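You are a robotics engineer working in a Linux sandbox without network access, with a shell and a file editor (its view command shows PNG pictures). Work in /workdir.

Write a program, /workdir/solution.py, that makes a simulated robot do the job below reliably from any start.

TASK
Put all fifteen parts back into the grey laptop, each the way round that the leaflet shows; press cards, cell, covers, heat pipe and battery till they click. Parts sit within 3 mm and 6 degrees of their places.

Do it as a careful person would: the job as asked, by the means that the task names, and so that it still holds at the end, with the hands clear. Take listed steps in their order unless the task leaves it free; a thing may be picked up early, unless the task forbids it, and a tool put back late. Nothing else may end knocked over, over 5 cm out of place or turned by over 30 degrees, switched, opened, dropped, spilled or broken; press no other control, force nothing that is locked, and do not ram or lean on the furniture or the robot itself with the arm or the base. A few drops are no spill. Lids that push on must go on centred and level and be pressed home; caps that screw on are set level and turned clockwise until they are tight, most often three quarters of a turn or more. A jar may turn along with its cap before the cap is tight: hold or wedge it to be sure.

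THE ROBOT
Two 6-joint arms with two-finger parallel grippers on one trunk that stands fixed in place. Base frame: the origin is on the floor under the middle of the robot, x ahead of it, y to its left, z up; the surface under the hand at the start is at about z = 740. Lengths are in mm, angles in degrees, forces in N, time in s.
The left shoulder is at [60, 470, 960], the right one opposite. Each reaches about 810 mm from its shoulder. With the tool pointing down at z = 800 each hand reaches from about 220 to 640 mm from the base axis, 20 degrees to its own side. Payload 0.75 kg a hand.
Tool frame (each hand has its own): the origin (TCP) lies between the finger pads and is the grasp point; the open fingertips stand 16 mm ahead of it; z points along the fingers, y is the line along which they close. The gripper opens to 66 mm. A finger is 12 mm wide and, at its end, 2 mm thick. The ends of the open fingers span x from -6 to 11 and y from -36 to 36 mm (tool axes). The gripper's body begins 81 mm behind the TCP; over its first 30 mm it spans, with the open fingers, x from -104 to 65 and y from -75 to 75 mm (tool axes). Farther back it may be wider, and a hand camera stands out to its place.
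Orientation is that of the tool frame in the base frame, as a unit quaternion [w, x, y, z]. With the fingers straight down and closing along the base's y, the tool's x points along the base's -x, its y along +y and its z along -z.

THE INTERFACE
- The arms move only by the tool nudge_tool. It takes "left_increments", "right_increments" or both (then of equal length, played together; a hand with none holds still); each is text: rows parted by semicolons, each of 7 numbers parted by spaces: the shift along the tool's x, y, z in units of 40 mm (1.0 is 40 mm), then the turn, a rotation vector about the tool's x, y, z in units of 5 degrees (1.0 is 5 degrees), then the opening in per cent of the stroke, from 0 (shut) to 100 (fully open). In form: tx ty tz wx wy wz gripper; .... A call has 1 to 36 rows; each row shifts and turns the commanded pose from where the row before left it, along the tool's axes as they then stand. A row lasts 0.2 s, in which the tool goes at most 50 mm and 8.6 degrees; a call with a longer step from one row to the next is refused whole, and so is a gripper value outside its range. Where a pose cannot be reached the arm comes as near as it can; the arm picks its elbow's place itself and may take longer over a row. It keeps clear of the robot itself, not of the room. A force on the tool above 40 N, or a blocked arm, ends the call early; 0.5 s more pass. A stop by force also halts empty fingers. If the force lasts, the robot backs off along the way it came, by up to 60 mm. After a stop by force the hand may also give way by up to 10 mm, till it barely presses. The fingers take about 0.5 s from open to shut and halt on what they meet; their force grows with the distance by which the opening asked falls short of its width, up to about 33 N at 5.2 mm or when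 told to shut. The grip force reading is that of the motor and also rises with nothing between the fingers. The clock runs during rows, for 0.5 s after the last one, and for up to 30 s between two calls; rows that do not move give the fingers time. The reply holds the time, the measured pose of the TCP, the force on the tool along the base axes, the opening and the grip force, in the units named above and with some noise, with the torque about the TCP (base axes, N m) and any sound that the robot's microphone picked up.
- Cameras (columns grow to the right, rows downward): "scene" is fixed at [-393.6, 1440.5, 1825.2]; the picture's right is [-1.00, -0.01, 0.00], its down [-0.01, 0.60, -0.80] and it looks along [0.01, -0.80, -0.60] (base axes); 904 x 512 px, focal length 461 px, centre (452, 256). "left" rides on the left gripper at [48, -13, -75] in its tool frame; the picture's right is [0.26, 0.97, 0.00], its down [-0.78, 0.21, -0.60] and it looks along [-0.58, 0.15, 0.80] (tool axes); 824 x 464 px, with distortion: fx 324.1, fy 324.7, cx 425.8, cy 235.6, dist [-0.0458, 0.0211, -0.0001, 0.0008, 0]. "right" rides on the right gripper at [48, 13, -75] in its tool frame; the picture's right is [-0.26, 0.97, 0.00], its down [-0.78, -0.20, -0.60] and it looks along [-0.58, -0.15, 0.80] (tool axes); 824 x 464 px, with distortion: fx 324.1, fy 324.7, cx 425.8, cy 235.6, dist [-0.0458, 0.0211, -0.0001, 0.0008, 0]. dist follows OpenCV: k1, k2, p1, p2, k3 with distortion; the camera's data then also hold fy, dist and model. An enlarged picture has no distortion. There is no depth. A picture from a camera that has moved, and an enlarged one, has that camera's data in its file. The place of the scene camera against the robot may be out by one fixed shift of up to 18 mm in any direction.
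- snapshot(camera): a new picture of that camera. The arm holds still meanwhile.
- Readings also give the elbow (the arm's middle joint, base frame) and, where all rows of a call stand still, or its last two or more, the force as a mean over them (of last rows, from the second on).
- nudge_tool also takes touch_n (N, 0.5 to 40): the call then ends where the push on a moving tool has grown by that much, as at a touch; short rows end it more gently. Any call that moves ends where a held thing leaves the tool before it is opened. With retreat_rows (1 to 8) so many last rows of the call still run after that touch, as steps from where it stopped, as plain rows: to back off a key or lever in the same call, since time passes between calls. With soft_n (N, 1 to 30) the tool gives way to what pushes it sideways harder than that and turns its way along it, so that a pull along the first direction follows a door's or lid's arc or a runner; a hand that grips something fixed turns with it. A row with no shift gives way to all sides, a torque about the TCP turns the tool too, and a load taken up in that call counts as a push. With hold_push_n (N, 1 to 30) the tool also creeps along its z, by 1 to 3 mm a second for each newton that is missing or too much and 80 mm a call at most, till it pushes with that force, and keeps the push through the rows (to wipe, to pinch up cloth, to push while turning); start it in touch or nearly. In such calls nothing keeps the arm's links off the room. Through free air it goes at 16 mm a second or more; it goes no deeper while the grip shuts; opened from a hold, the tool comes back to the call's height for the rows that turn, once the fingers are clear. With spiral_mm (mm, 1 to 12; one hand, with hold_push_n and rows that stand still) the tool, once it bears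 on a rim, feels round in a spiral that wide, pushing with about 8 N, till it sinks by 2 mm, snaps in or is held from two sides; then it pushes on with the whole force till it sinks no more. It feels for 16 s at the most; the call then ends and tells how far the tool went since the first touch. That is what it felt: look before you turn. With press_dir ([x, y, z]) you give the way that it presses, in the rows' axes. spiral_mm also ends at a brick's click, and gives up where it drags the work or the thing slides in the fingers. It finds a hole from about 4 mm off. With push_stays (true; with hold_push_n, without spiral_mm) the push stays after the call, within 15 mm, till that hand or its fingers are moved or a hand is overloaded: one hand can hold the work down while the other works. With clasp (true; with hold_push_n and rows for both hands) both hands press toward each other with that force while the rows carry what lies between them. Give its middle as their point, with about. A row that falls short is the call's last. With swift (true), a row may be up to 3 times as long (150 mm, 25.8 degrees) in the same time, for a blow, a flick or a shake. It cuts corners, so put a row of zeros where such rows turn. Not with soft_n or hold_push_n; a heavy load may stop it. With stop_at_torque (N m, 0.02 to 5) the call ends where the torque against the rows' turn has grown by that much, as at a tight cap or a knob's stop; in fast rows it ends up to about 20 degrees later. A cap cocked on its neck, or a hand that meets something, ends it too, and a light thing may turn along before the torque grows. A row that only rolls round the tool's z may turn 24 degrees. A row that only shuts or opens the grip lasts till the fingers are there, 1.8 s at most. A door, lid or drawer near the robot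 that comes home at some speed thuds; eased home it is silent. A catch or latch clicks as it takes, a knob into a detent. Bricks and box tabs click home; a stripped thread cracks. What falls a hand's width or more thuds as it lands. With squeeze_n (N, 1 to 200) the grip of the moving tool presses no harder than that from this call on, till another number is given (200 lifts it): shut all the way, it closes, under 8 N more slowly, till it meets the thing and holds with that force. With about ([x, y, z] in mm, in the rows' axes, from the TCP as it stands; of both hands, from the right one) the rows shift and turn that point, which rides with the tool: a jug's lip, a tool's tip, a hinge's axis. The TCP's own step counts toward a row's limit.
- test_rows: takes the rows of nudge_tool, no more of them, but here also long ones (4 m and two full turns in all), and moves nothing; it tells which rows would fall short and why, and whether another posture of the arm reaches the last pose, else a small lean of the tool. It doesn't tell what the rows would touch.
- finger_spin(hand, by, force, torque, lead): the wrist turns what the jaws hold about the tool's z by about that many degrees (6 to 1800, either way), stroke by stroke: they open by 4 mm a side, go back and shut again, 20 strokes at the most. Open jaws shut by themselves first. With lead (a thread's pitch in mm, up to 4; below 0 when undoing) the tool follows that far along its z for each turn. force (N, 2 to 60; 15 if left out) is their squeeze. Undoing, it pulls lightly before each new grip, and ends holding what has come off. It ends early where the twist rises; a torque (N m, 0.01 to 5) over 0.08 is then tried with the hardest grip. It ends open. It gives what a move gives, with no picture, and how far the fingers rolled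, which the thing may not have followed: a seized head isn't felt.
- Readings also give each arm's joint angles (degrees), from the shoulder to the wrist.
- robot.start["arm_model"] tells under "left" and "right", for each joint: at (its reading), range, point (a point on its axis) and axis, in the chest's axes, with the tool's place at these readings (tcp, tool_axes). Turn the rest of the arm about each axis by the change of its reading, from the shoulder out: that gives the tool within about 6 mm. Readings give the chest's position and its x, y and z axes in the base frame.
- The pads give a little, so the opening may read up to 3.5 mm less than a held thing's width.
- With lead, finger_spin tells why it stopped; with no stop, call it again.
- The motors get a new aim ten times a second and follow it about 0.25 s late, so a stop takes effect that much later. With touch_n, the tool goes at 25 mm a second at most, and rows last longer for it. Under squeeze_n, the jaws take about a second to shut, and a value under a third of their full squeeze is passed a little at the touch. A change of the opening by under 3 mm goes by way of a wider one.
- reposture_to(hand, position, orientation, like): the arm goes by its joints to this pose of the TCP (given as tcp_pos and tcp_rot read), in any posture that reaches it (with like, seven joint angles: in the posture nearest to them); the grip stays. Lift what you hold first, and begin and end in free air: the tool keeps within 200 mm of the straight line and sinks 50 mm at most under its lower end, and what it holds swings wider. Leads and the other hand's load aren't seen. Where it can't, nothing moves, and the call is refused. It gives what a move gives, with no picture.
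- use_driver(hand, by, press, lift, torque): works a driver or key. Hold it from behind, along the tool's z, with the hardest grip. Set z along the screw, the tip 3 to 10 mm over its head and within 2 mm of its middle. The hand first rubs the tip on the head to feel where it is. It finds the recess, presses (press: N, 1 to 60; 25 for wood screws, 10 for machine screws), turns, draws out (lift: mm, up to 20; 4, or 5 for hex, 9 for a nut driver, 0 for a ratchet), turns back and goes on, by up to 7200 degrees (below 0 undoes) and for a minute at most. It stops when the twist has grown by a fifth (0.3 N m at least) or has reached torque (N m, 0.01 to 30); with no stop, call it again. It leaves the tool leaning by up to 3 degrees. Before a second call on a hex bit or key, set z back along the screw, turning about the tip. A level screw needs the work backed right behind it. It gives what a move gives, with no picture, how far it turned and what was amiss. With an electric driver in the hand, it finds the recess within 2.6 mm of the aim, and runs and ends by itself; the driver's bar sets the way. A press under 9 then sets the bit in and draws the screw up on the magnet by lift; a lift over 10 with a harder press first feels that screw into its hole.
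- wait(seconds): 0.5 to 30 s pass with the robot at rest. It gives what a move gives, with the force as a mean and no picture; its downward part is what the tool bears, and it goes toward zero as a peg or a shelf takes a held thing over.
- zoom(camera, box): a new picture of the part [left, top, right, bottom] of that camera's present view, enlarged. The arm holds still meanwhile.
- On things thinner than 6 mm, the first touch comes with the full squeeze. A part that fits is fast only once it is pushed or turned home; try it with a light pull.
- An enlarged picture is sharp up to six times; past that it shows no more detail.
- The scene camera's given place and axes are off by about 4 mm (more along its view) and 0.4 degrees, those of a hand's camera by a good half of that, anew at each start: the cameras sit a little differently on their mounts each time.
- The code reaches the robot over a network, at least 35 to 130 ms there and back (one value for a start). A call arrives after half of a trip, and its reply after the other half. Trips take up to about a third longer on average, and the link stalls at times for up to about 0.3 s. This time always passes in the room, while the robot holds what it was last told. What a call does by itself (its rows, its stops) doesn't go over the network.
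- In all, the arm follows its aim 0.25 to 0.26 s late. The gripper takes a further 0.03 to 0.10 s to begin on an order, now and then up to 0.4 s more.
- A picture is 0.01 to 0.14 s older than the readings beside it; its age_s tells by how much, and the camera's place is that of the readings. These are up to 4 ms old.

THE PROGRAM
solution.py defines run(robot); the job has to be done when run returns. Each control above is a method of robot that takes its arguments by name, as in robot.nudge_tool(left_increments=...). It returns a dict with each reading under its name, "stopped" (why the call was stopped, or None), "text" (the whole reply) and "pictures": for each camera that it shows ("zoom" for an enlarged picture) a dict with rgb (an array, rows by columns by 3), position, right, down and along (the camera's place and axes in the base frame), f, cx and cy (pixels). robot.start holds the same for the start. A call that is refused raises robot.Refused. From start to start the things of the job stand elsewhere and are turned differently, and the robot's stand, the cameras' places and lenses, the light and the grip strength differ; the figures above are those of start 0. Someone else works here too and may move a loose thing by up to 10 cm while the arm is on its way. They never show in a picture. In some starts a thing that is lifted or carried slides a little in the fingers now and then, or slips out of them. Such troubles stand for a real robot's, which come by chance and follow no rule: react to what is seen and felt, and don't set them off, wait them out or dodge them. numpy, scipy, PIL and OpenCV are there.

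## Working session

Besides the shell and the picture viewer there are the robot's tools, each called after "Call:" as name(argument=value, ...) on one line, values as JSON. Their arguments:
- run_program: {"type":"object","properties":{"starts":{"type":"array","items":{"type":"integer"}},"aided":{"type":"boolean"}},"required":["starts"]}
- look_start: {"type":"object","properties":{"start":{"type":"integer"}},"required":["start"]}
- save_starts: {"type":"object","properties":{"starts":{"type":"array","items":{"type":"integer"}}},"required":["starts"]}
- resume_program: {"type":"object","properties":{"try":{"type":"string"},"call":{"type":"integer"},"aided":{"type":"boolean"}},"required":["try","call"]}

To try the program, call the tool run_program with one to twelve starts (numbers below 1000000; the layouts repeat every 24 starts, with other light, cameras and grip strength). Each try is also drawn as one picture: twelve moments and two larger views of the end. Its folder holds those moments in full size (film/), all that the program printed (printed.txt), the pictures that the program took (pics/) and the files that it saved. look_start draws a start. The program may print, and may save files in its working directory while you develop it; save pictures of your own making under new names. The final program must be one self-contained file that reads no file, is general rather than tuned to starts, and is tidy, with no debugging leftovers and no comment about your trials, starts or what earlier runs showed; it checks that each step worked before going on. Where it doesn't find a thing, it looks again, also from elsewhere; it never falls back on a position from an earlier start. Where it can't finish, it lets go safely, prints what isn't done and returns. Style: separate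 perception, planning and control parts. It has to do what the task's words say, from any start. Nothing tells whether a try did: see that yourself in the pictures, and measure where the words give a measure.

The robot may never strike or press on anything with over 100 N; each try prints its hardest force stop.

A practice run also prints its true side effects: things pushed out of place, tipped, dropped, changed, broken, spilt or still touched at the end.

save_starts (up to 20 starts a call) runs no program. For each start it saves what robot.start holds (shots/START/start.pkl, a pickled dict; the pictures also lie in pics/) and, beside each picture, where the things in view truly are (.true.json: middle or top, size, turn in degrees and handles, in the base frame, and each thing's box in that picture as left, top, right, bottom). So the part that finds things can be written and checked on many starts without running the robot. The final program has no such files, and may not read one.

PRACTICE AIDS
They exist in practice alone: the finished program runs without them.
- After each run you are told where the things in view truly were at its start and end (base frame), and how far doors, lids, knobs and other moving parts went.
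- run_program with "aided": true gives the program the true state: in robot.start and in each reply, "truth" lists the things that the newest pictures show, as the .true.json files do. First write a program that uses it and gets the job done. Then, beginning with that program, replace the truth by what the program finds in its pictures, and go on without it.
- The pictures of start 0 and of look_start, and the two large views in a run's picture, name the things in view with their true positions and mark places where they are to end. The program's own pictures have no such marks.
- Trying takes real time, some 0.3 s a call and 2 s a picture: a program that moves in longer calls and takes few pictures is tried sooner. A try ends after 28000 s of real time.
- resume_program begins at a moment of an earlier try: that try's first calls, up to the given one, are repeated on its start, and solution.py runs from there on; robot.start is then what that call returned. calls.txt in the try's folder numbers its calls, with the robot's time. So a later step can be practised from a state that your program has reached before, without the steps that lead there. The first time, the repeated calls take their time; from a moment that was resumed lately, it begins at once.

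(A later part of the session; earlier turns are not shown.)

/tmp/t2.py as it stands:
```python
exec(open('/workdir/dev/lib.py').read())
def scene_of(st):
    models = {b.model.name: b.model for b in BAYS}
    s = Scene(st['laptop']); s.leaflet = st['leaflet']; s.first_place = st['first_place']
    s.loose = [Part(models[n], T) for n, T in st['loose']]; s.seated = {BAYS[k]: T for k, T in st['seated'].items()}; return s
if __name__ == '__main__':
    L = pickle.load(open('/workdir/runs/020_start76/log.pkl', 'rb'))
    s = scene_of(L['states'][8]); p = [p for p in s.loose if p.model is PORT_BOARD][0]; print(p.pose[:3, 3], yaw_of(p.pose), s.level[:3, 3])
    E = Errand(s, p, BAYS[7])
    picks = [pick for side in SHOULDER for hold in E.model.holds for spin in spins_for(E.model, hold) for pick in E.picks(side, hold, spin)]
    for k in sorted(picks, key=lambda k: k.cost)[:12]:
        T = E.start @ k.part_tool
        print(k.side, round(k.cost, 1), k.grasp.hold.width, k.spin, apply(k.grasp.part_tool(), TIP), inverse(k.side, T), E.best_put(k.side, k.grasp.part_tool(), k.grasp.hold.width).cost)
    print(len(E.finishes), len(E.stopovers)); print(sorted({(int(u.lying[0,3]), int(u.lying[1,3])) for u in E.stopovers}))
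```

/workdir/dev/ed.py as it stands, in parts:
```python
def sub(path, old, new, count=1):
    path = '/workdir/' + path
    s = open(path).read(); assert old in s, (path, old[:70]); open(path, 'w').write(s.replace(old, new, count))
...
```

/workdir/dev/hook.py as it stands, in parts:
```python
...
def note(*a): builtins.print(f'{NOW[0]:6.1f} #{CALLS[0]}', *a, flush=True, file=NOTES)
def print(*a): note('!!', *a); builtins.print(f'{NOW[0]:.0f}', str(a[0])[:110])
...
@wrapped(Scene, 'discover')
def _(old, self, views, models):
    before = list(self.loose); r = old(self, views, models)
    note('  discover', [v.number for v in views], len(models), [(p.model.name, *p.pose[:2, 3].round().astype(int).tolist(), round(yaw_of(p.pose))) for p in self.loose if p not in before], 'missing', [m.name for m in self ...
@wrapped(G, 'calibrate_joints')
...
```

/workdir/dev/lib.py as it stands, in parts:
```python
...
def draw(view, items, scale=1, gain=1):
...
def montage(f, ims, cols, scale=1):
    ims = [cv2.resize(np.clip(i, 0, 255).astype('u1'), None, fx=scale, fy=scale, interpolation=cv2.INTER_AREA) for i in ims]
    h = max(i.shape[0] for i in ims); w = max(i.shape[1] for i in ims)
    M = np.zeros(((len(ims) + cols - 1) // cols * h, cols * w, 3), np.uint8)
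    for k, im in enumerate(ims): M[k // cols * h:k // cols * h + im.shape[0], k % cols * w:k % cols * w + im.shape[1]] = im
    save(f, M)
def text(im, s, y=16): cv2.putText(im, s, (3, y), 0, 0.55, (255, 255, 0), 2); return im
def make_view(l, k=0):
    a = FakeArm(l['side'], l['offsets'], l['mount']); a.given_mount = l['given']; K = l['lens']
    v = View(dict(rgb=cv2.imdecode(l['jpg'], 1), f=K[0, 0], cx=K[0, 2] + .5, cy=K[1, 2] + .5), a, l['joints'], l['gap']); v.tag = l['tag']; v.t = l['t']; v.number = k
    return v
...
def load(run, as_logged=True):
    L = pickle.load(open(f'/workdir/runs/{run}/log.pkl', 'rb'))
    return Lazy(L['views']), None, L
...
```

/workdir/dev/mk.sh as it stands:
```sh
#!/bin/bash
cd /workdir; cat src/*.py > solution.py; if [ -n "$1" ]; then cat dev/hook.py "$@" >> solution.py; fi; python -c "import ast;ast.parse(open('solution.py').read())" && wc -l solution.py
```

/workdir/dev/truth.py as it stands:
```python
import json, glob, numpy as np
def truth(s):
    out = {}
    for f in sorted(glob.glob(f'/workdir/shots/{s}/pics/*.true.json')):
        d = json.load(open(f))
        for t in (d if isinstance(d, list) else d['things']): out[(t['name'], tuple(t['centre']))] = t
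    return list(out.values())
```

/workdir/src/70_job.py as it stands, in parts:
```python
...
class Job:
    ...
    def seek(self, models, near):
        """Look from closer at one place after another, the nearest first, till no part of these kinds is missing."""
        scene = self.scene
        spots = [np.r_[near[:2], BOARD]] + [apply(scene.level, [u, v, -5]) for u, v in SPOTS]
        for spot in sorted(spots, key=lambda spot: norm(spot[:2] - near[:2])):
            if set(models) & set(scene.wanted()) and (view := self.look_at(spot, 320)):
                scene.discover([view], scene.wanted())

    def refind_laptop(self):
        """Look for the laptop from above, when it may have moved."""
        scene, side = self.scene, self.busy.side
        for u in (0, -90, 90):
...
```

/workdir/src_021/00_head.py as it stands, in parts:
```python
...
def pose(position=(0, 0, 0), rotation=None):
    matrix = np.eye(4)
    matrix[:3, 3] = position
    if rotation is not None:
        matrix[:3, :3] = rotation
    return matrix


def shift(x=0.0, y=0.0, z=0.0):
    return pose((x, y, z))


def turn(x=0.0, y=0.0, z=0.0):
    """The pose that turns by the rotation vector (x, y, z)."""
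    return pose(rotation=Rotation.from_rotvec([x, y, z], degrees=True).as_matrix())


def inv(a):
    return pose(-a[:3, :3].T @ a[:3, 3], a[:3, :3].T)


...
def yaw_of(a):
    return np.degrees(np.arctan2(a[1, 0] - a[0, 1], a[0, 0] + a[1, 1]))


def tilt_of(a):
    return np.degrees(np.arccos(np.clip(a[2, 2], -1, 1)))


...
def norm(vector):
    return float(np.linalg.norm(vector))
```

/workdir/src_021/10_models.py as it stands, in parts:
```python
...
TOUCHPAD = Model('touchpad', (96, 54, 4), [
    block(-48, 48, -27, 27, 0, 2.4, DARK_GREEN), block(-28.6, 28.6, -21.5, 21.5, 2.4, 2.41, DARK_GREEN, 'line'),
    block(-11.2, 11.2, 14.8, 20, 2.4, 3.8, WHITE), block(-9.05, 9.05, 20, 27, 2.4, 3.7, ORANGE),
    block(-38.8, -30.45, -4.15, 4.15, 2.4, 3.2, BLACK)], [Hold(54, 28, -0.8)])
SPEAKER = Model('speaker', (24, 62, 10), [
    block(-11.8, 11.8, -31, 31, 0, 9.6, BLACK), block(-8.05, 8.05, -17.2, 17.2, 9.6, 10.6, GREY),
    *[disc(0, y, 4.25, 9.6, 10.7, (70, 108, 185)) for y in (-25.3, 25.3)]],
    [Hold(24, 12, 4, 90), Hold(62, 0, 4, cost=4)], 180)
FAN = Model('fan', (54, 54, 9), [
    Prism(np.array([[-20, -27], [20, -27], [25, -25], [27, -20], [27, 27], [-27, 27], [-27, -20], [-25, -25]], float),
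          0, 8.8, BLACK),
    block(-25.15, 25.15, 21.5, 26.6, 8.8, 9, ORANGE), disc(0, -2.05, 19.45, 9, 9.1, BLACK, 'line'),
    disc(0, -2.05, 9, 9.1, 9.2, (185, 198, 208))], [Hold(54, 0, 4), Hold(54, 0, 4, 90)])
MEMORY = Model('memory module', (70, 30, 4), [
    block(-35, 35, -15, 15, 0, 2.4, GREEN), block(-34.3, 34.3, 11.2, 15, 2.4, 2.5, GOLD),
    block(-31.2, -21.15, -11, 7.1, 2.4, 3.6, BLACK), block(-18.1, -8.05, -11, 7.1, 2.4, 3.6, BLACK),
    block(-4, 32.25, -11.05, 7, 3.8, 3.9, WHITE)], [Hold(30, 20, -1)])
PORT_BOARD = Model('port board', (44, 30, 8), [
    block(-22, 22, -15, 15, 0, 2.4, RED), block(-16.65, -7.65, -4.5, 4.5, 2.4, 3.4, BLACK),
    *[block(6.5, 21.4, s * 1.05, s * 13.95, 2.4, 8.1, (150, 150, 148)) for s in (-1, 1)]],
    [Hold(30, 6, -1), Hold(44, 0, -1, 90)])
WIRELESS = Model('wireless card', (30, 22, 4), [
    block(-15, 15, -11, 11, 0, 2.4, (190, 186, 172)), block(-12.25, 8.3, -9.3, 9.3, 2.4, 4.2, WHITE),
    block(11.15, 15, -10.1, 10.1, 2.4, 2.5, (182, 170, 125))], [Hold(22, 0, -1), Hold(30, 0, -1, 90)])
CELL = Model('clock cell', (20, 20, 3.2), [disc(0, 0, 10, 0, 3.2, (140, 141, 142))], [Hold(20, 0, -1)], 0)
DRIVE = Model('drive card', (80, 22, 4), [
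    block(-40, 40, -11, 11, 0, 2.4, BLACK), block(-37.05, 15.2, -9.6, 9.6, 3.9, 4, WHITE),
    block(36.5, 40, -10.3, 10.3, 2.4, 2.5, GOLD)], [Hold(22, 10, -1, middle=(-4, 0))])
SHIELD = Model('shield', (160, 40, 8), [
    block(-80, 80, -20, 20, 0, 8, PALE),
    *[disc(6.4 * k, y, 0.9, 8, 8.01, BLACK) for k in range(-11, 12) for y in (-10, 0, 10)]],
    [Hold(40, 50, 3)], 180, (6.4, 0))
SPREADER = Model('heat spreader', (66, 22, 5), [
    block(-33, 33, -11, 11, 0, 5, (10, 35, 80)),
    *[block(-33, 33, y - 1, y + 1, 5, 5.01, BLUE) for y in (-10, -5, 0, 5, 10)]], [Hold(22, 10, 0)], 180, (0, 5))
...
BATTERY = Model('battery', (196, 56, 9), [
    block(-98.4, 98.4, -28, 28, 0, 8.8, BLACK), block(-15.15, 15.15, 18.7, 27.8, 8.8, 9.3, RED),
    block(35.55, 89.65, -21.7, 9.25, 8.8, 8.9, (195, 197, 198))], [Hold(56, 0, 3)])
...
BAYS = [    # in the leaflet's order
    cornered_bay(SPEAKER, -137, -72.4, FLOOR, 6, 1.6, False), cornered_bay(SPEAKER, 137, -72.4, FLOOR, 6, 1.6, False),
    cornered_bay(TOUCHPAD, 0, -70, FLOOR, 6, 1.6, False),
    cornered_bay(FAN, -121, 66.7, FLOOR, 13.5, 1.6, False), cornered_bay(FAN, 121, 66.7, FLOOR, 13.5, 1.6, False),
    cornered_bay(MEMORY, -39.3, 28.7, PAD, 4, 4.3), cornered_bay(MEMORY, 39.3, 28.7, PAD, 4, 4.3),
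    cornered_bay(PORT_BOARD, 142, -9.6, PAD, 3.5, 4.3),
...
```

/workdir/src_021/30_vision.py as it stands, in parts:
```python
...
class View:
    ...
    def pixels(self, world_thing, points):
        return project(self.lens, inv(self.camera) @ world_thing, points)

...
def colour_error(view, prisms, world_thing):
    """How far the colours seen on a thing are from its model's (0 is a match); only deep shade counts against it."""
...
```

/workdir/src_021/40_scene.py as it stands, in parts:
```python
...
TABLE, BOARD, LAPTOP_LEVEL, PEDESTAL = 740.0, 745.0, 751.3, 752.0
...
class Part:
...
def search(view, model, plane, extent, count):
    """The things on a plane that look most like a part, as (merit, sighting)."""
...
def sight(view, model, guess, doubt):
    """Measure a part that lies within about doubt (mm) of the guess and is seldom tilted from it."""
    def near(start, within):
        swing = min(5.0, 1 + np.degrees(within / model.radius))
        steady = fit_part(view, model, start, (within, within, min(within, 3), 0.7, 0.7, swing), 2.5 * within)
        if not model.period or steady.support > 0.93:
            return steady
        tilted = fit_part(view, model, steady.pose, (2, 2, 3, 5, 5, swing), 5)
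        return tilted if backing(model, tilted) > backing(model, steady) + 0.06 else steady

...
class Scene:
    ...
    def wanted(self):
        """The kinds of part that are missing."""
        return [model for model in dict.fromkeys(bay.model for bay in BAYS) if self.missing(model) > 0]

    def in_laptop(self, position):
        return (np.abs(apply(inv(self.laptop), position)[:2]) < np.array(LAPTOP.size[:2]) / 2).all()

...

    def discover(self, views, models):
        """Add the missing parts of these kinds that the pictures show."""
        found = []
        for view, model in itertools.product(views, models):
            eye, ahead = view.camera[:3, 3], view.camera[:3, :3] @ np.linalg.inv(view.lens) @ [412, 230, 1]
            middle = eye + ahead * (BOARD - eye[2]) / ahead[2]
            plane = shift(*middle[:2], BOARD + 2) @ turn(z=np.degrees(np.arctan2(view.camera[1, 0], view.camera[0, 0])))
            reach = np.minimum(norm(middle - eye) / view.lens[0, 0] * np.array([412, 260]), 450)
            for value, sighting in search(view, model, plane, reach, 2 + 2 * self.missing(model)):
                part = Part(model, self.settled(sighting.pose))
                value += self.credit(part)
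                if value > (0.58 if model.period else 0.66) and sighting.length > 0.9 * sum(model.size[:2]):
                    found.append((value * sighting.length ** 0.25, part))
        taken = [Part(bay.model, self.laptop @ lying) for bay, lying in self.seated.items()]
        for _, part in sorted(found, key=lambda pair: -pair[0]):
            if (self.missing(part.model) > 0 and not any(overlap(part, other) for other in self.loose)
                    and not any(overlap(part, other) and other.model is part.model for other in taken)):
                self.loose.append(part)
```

```bash
cd /workdir && export OMP_NUM_THREADS=1 && cat > /tmp/t12.py <<'E'
exec(open('/workdir/dev/lib.py').read())
run=sys.argv[1]; V,_,L=load(run)
T=shift(232,298,745)@turn(z=-96); ims=[]
for k in range(len(V)):
    l=L['views'][k]
    if not l['by'].startswith('overlook'): continue
    if k<15: l=dict(l,offsets=L['views'][20]['offsets'] if L['views'][20]['side']==l['side'] else l['offsets'],mount=L['views'][20]['mount'] if L['views'][20]['side']==l['side'] else l['mount'])
    v=make_view(l,k); px=v.pixels(T,np.array([[0,0,0.]]))[0]
    if not (0<px[0]<v.image.shape[1] and 0<px[1]<v.image.shape[0]) or v.hidden[int(px[1]),int(px[0])]: continue
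    eye, ahead = v.camera[:3, 3], v.camera[:3, :3] @ np.linalg.inv(v.lens) @ [412, 230, 1]
    middle = eye + ahead * (BOARD - eye[2]) / ahead[2]
    plane = shift(*middle[:2], BOARD + 2) @ turn(z=np.degrees(np.arctan2(v.camera[1, 0], v.camera[0, 0])))
    reach = np.minimum(norm(middle - eye) / v.lens[0, 0] * np.array([412, 260]), 450)
    f=search(v,BATTERY,plane,reach,4); s=sight(v,BATTERY,T,5)
    print(k,l['side'][0],[(round(a,2),round(b.support,2),round(b.length),*b.pose[:2,3].round().astype(int).tolist()) for a,b in f if norm(b.pose[:2,3]-T[:2,3])<60],'| direct',round(s.support,2),round(s.length),round(colour_error(v,BATTERY.prisms,s.pose),2),s.pose[:3,3].round(),round(tilt_of(s.pose)))
    ims.append(text(draw(v,[(BATTERY.prisms,s.pose)]),str(k)))
montage('/tmp/a.png',ims[:9],3,0.75)
E
python /tmp/t12.py 024_start142
```

```text
14 l [(np.float64(0.46), np.float64(0.64), 755, 235, 293), (np.float64(-0.04), np.float64(0.4), 694, 198, 315)] | direct 0.62 754 0.18 [237. 294. 741.] 10
17 l [] | direct 0.74 259 0.04 [235. 296. 742.] 7
19 l [(np.float64(0.22), np.float64(0.38), 713, 238, 298), (np.float64(-0.01), np.float64(0.48), 754, 240, 327)] | direct 0.54 732 0.15 [241. 302. 744.] 26
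23 l [(np.float64(0.49), np.float64(0.6), 545, 233, 296)] | direct 0.53 547 0.14 [236. 295. 748.] 2
183 l [(np.float64(0.53), np.float64(0.65), 541, 233, 297)] | direct 0.64 541 0.11 [233. 297. 746.] 7
188 l [] | direct 0.74 269 0.04 [235. 296. 742.] 7
189 l [(np.float64(0.51), np.float64(0.63), 737, 241, 298), (np.float64(-0.0), np.float64(0.49), 755, 240, 327)] | direct 0.41 745 0.17 [235. 295. 742.] 1
210 l [(np.float64(0.49), np.float64(0.6), 545, 233, 297)] | direct 0.6 545 0.11 [233. 297. 745.] 7
215 l [] | direct 0.75 277 0.04 [236. 295. 742.] 7
216 l [(np.float64(0.47), np.float64(0.62), 722, 239, 293), (np.float64(-0.02), np.float64(0.48), 754, 238, 329), (np.float64(0.27), np.float64(0.54), 714, 232, 279)] | direct 0.58 744 0.14 [238. 296. 737.] 25
```

View /tmp/a.png

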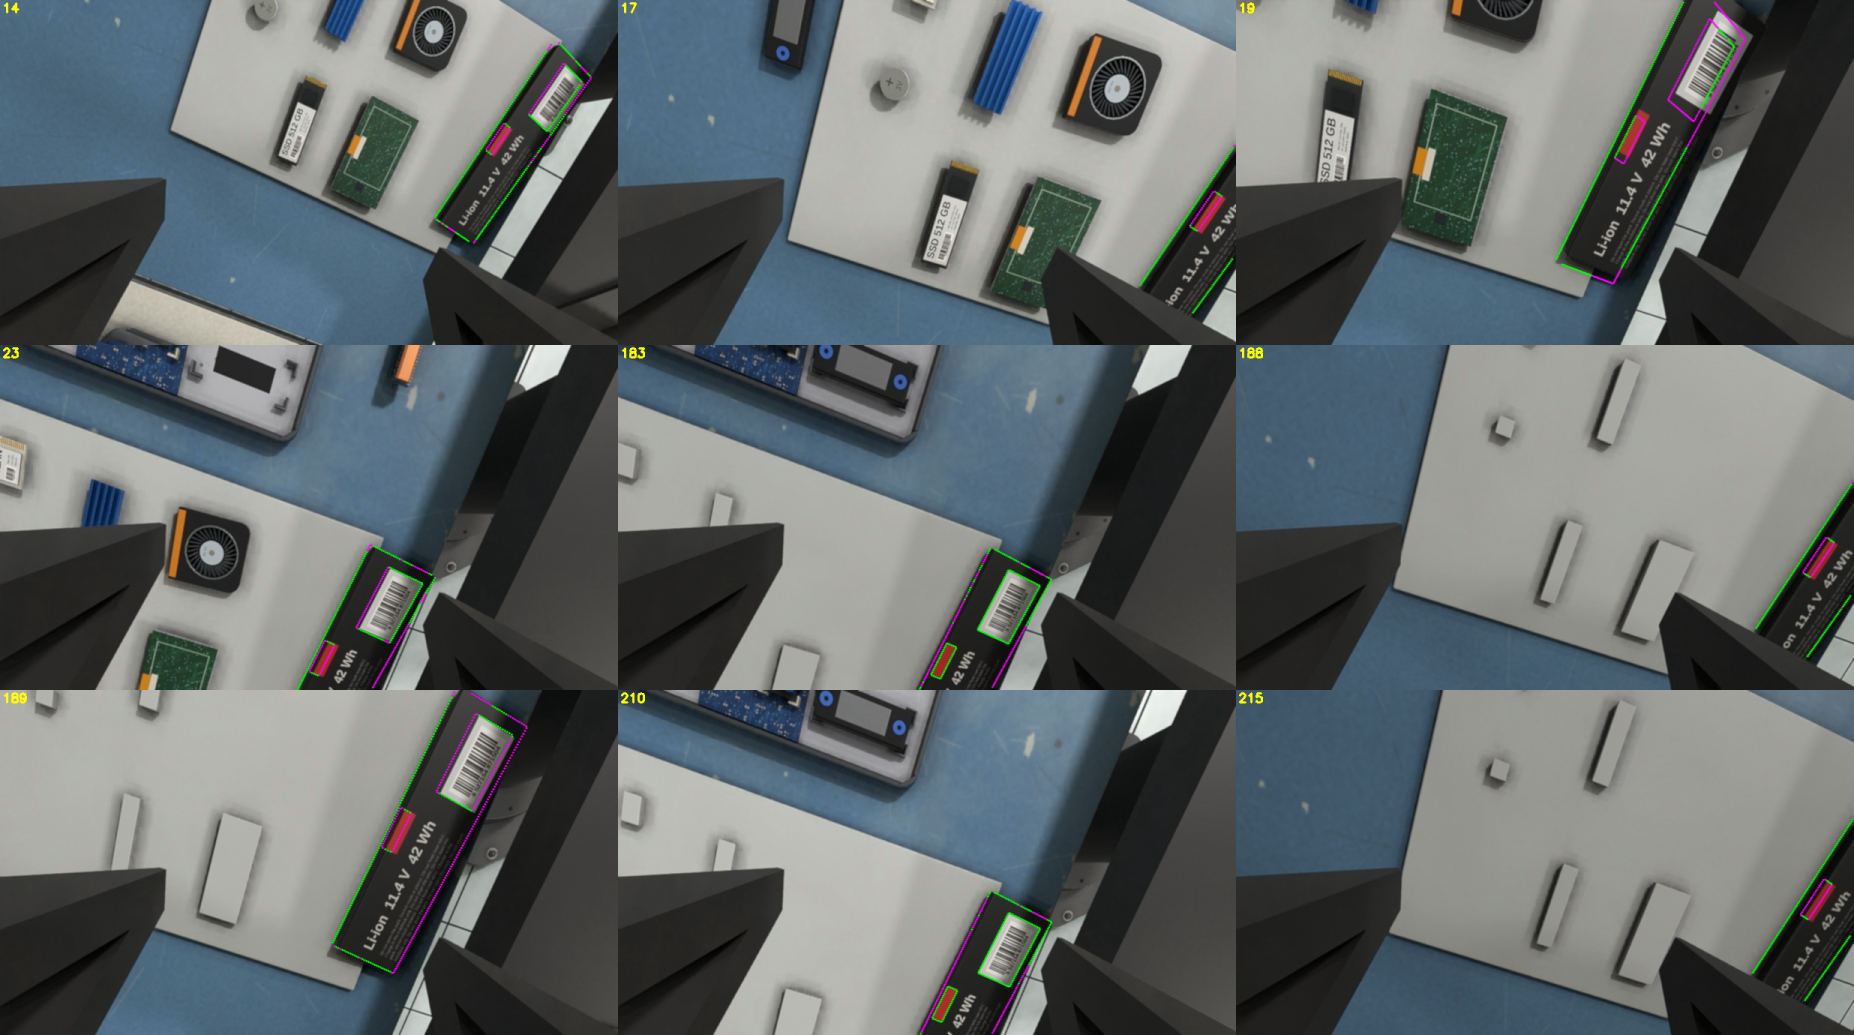

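```bash
cd /workdir && export OMP_NUM_THREADS=1 && python - <<'E'
exec(open('/workdir/dev/ed.py').read())
sub('src/40_scene.py','''    def discover(self, views, models):
        """Add the missing parts of these kinds that the pictures show."""''','''    def discover(self, views, models, leniency=0.0):
        """Add the missing parts of these kinds that the pictures show; with leniency also those they only suggest."""''')
sub('src/40_scene.py','''                if value > (0.58 if model.period else 0.66) and sighting.length > 0.9 * sum(model.size[:2]):''',
'''                least = (0.58 if model.period else 0.66) - leniency
                if value > least and sighting.length > 0.9 * sum(model.size[:2]):''')
sub('src/70_job.py','''        scene = self.scene
        spots = [np.r_[near[:2], BOARD]]''','''        scene, views = self.scene, []
        spots = [np.r_[near[:2], BOARD]]''')
sub('src/70_job.py','''                scene.discover([view], scene.wanted())

''','''                scene.discover([view], scene.wanted())
                views.append(view)
        scene.discover(views, [model for model in scene.wanted() if model in models], leniency=0.17)

''')
sub('dev/hook.py','''def _(old, self, views, models):
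    before = list(self.loose); r = old(self, views, models)
    note(''','''def _(old, self, views, models, **k):
    before = list(self.loose); r = old(self, views, models, **k)
    if models and views: note(k or '', ''')
E
cat > /tmp/t13.py <<'E'
__name__='x'; exec(open('/tmp/t2.py').read())
V,_,L=load('024_start142'); s=scene_of(L['states'][15]); views=[V[k] for k in range(174,199)]
t=time.time(); s.discover(views,[BATTERY],0.17); print([(p.model.name,p.pose[:3,3],yaw_of(p.pose)) for p in s.loose],time.time()-t)
# what false finds does leniency give when nothing of that kind is there?
for m in (SPEAKER,FAN,MEMORY,WIRELESS,CELL,SHIELD,DRIVE,SPREADER,PORT_BOARD,TOUCHPAD):
    s=scene_of(L['states'][15]); b=[b for b in BAYS if b.model is m][0]; s.missing=lambda model,s=s: 3-len(s.loose)
    s.discover(views[::2],[m],0.17); print(m.name,[(p.pose[:2,3].round(),s.in_laptop(p.pose[:3,3])) for p in s.loose])
E
python /tmp/t13.py; for r in runs/024_*; do echo $r $(grep -c PICK $r/notes.txt) picks $(grep -c "    off" $r/notes.txt) offs $(grep -c discover $r/notes.txt) disc $(grep -c STROKE $r/notes.txt) strokes $(grep -c "lean [1-9]" $r/notes.txt) leans $(tail -1 $r/notes.txt); done
```

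```text
[('battery', array([240.55, 297.53, 752.  ]), np.float64(-97.5835412532566))] 17.42837381362915
speaker [(array([ 369., -175.]), np.True_)]
fan []
memory module []
wireless card [(array([ 182., -191.]), np.False_), (array([ 186., -605.]), np.False_), (array([ 185., -528.]), np.False_)]
clock cell [(array([ 516., -148.]), np.True_), (array([432., -66.]), np.True_), (array([ 284., -138.]), np.False_)]
shield []
drive card []
heat spreader []
port board []
touchpad []
runs/024_start100 19 picks 43 offs 2 disc 0 strokes 5 leans 918.6 #684 cpu 160 views 188
runs/024_start101 16 picks 31 offs 2 disc 0 strokes 7 leans 821.4 #531 cpu 154 views 159
runs/024_start102 16 picks 29 offs 2 disc 0 strokes 4 leans 677.7 #494 cpu 133 views 152
runs/024_start103 17 picks 31 offs 3 disc 0 strokes 6 leans 716.6 #506 cpu 141 views 159
runs/024_start104 15 picks 29 offs 2 disc 0 strokes 3 leans 671.1 #480 cpu 130 views 146
runs/024_start105 15 picks 28 offs 2 disc 0 strokes 5 leans 760.9 #479 cpu 145 views 146
runs/024_start118 15 picks 30 offs 23 disc 1 strokes 7 leans 856.0 #591 cpu 168 views 173
runs/024_start142 16 picks 29 offs 79 disc 0 strokes 6 leans 1103.3 #714 cpu 234 views 226
runs/024_start96 16 picks 28 offs 3 disc 0 strokes 6 leans 654.9 #486 cpu 130 views 148
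runs/024_start97 15 picks 30 offs 2 disc 0 strokes 5 leans 710.2 #502 cpu 138 views 148
runs/024_start98 16 picks 32 offs 3 disc 0 strokes 3 leans 855.4 #591 cpu 152 views 158
runs/024_start99 15 picks 36 offs 2 disc 0 strokes 3 leans 820.5 #597 cpu 144 views 154
```

```bash
cd /workdir && awk 'length>120{print FILENAME": "FNR}' src/*.py; dev/mk.sh /dev/null
```

```text
2078 solution.py
```

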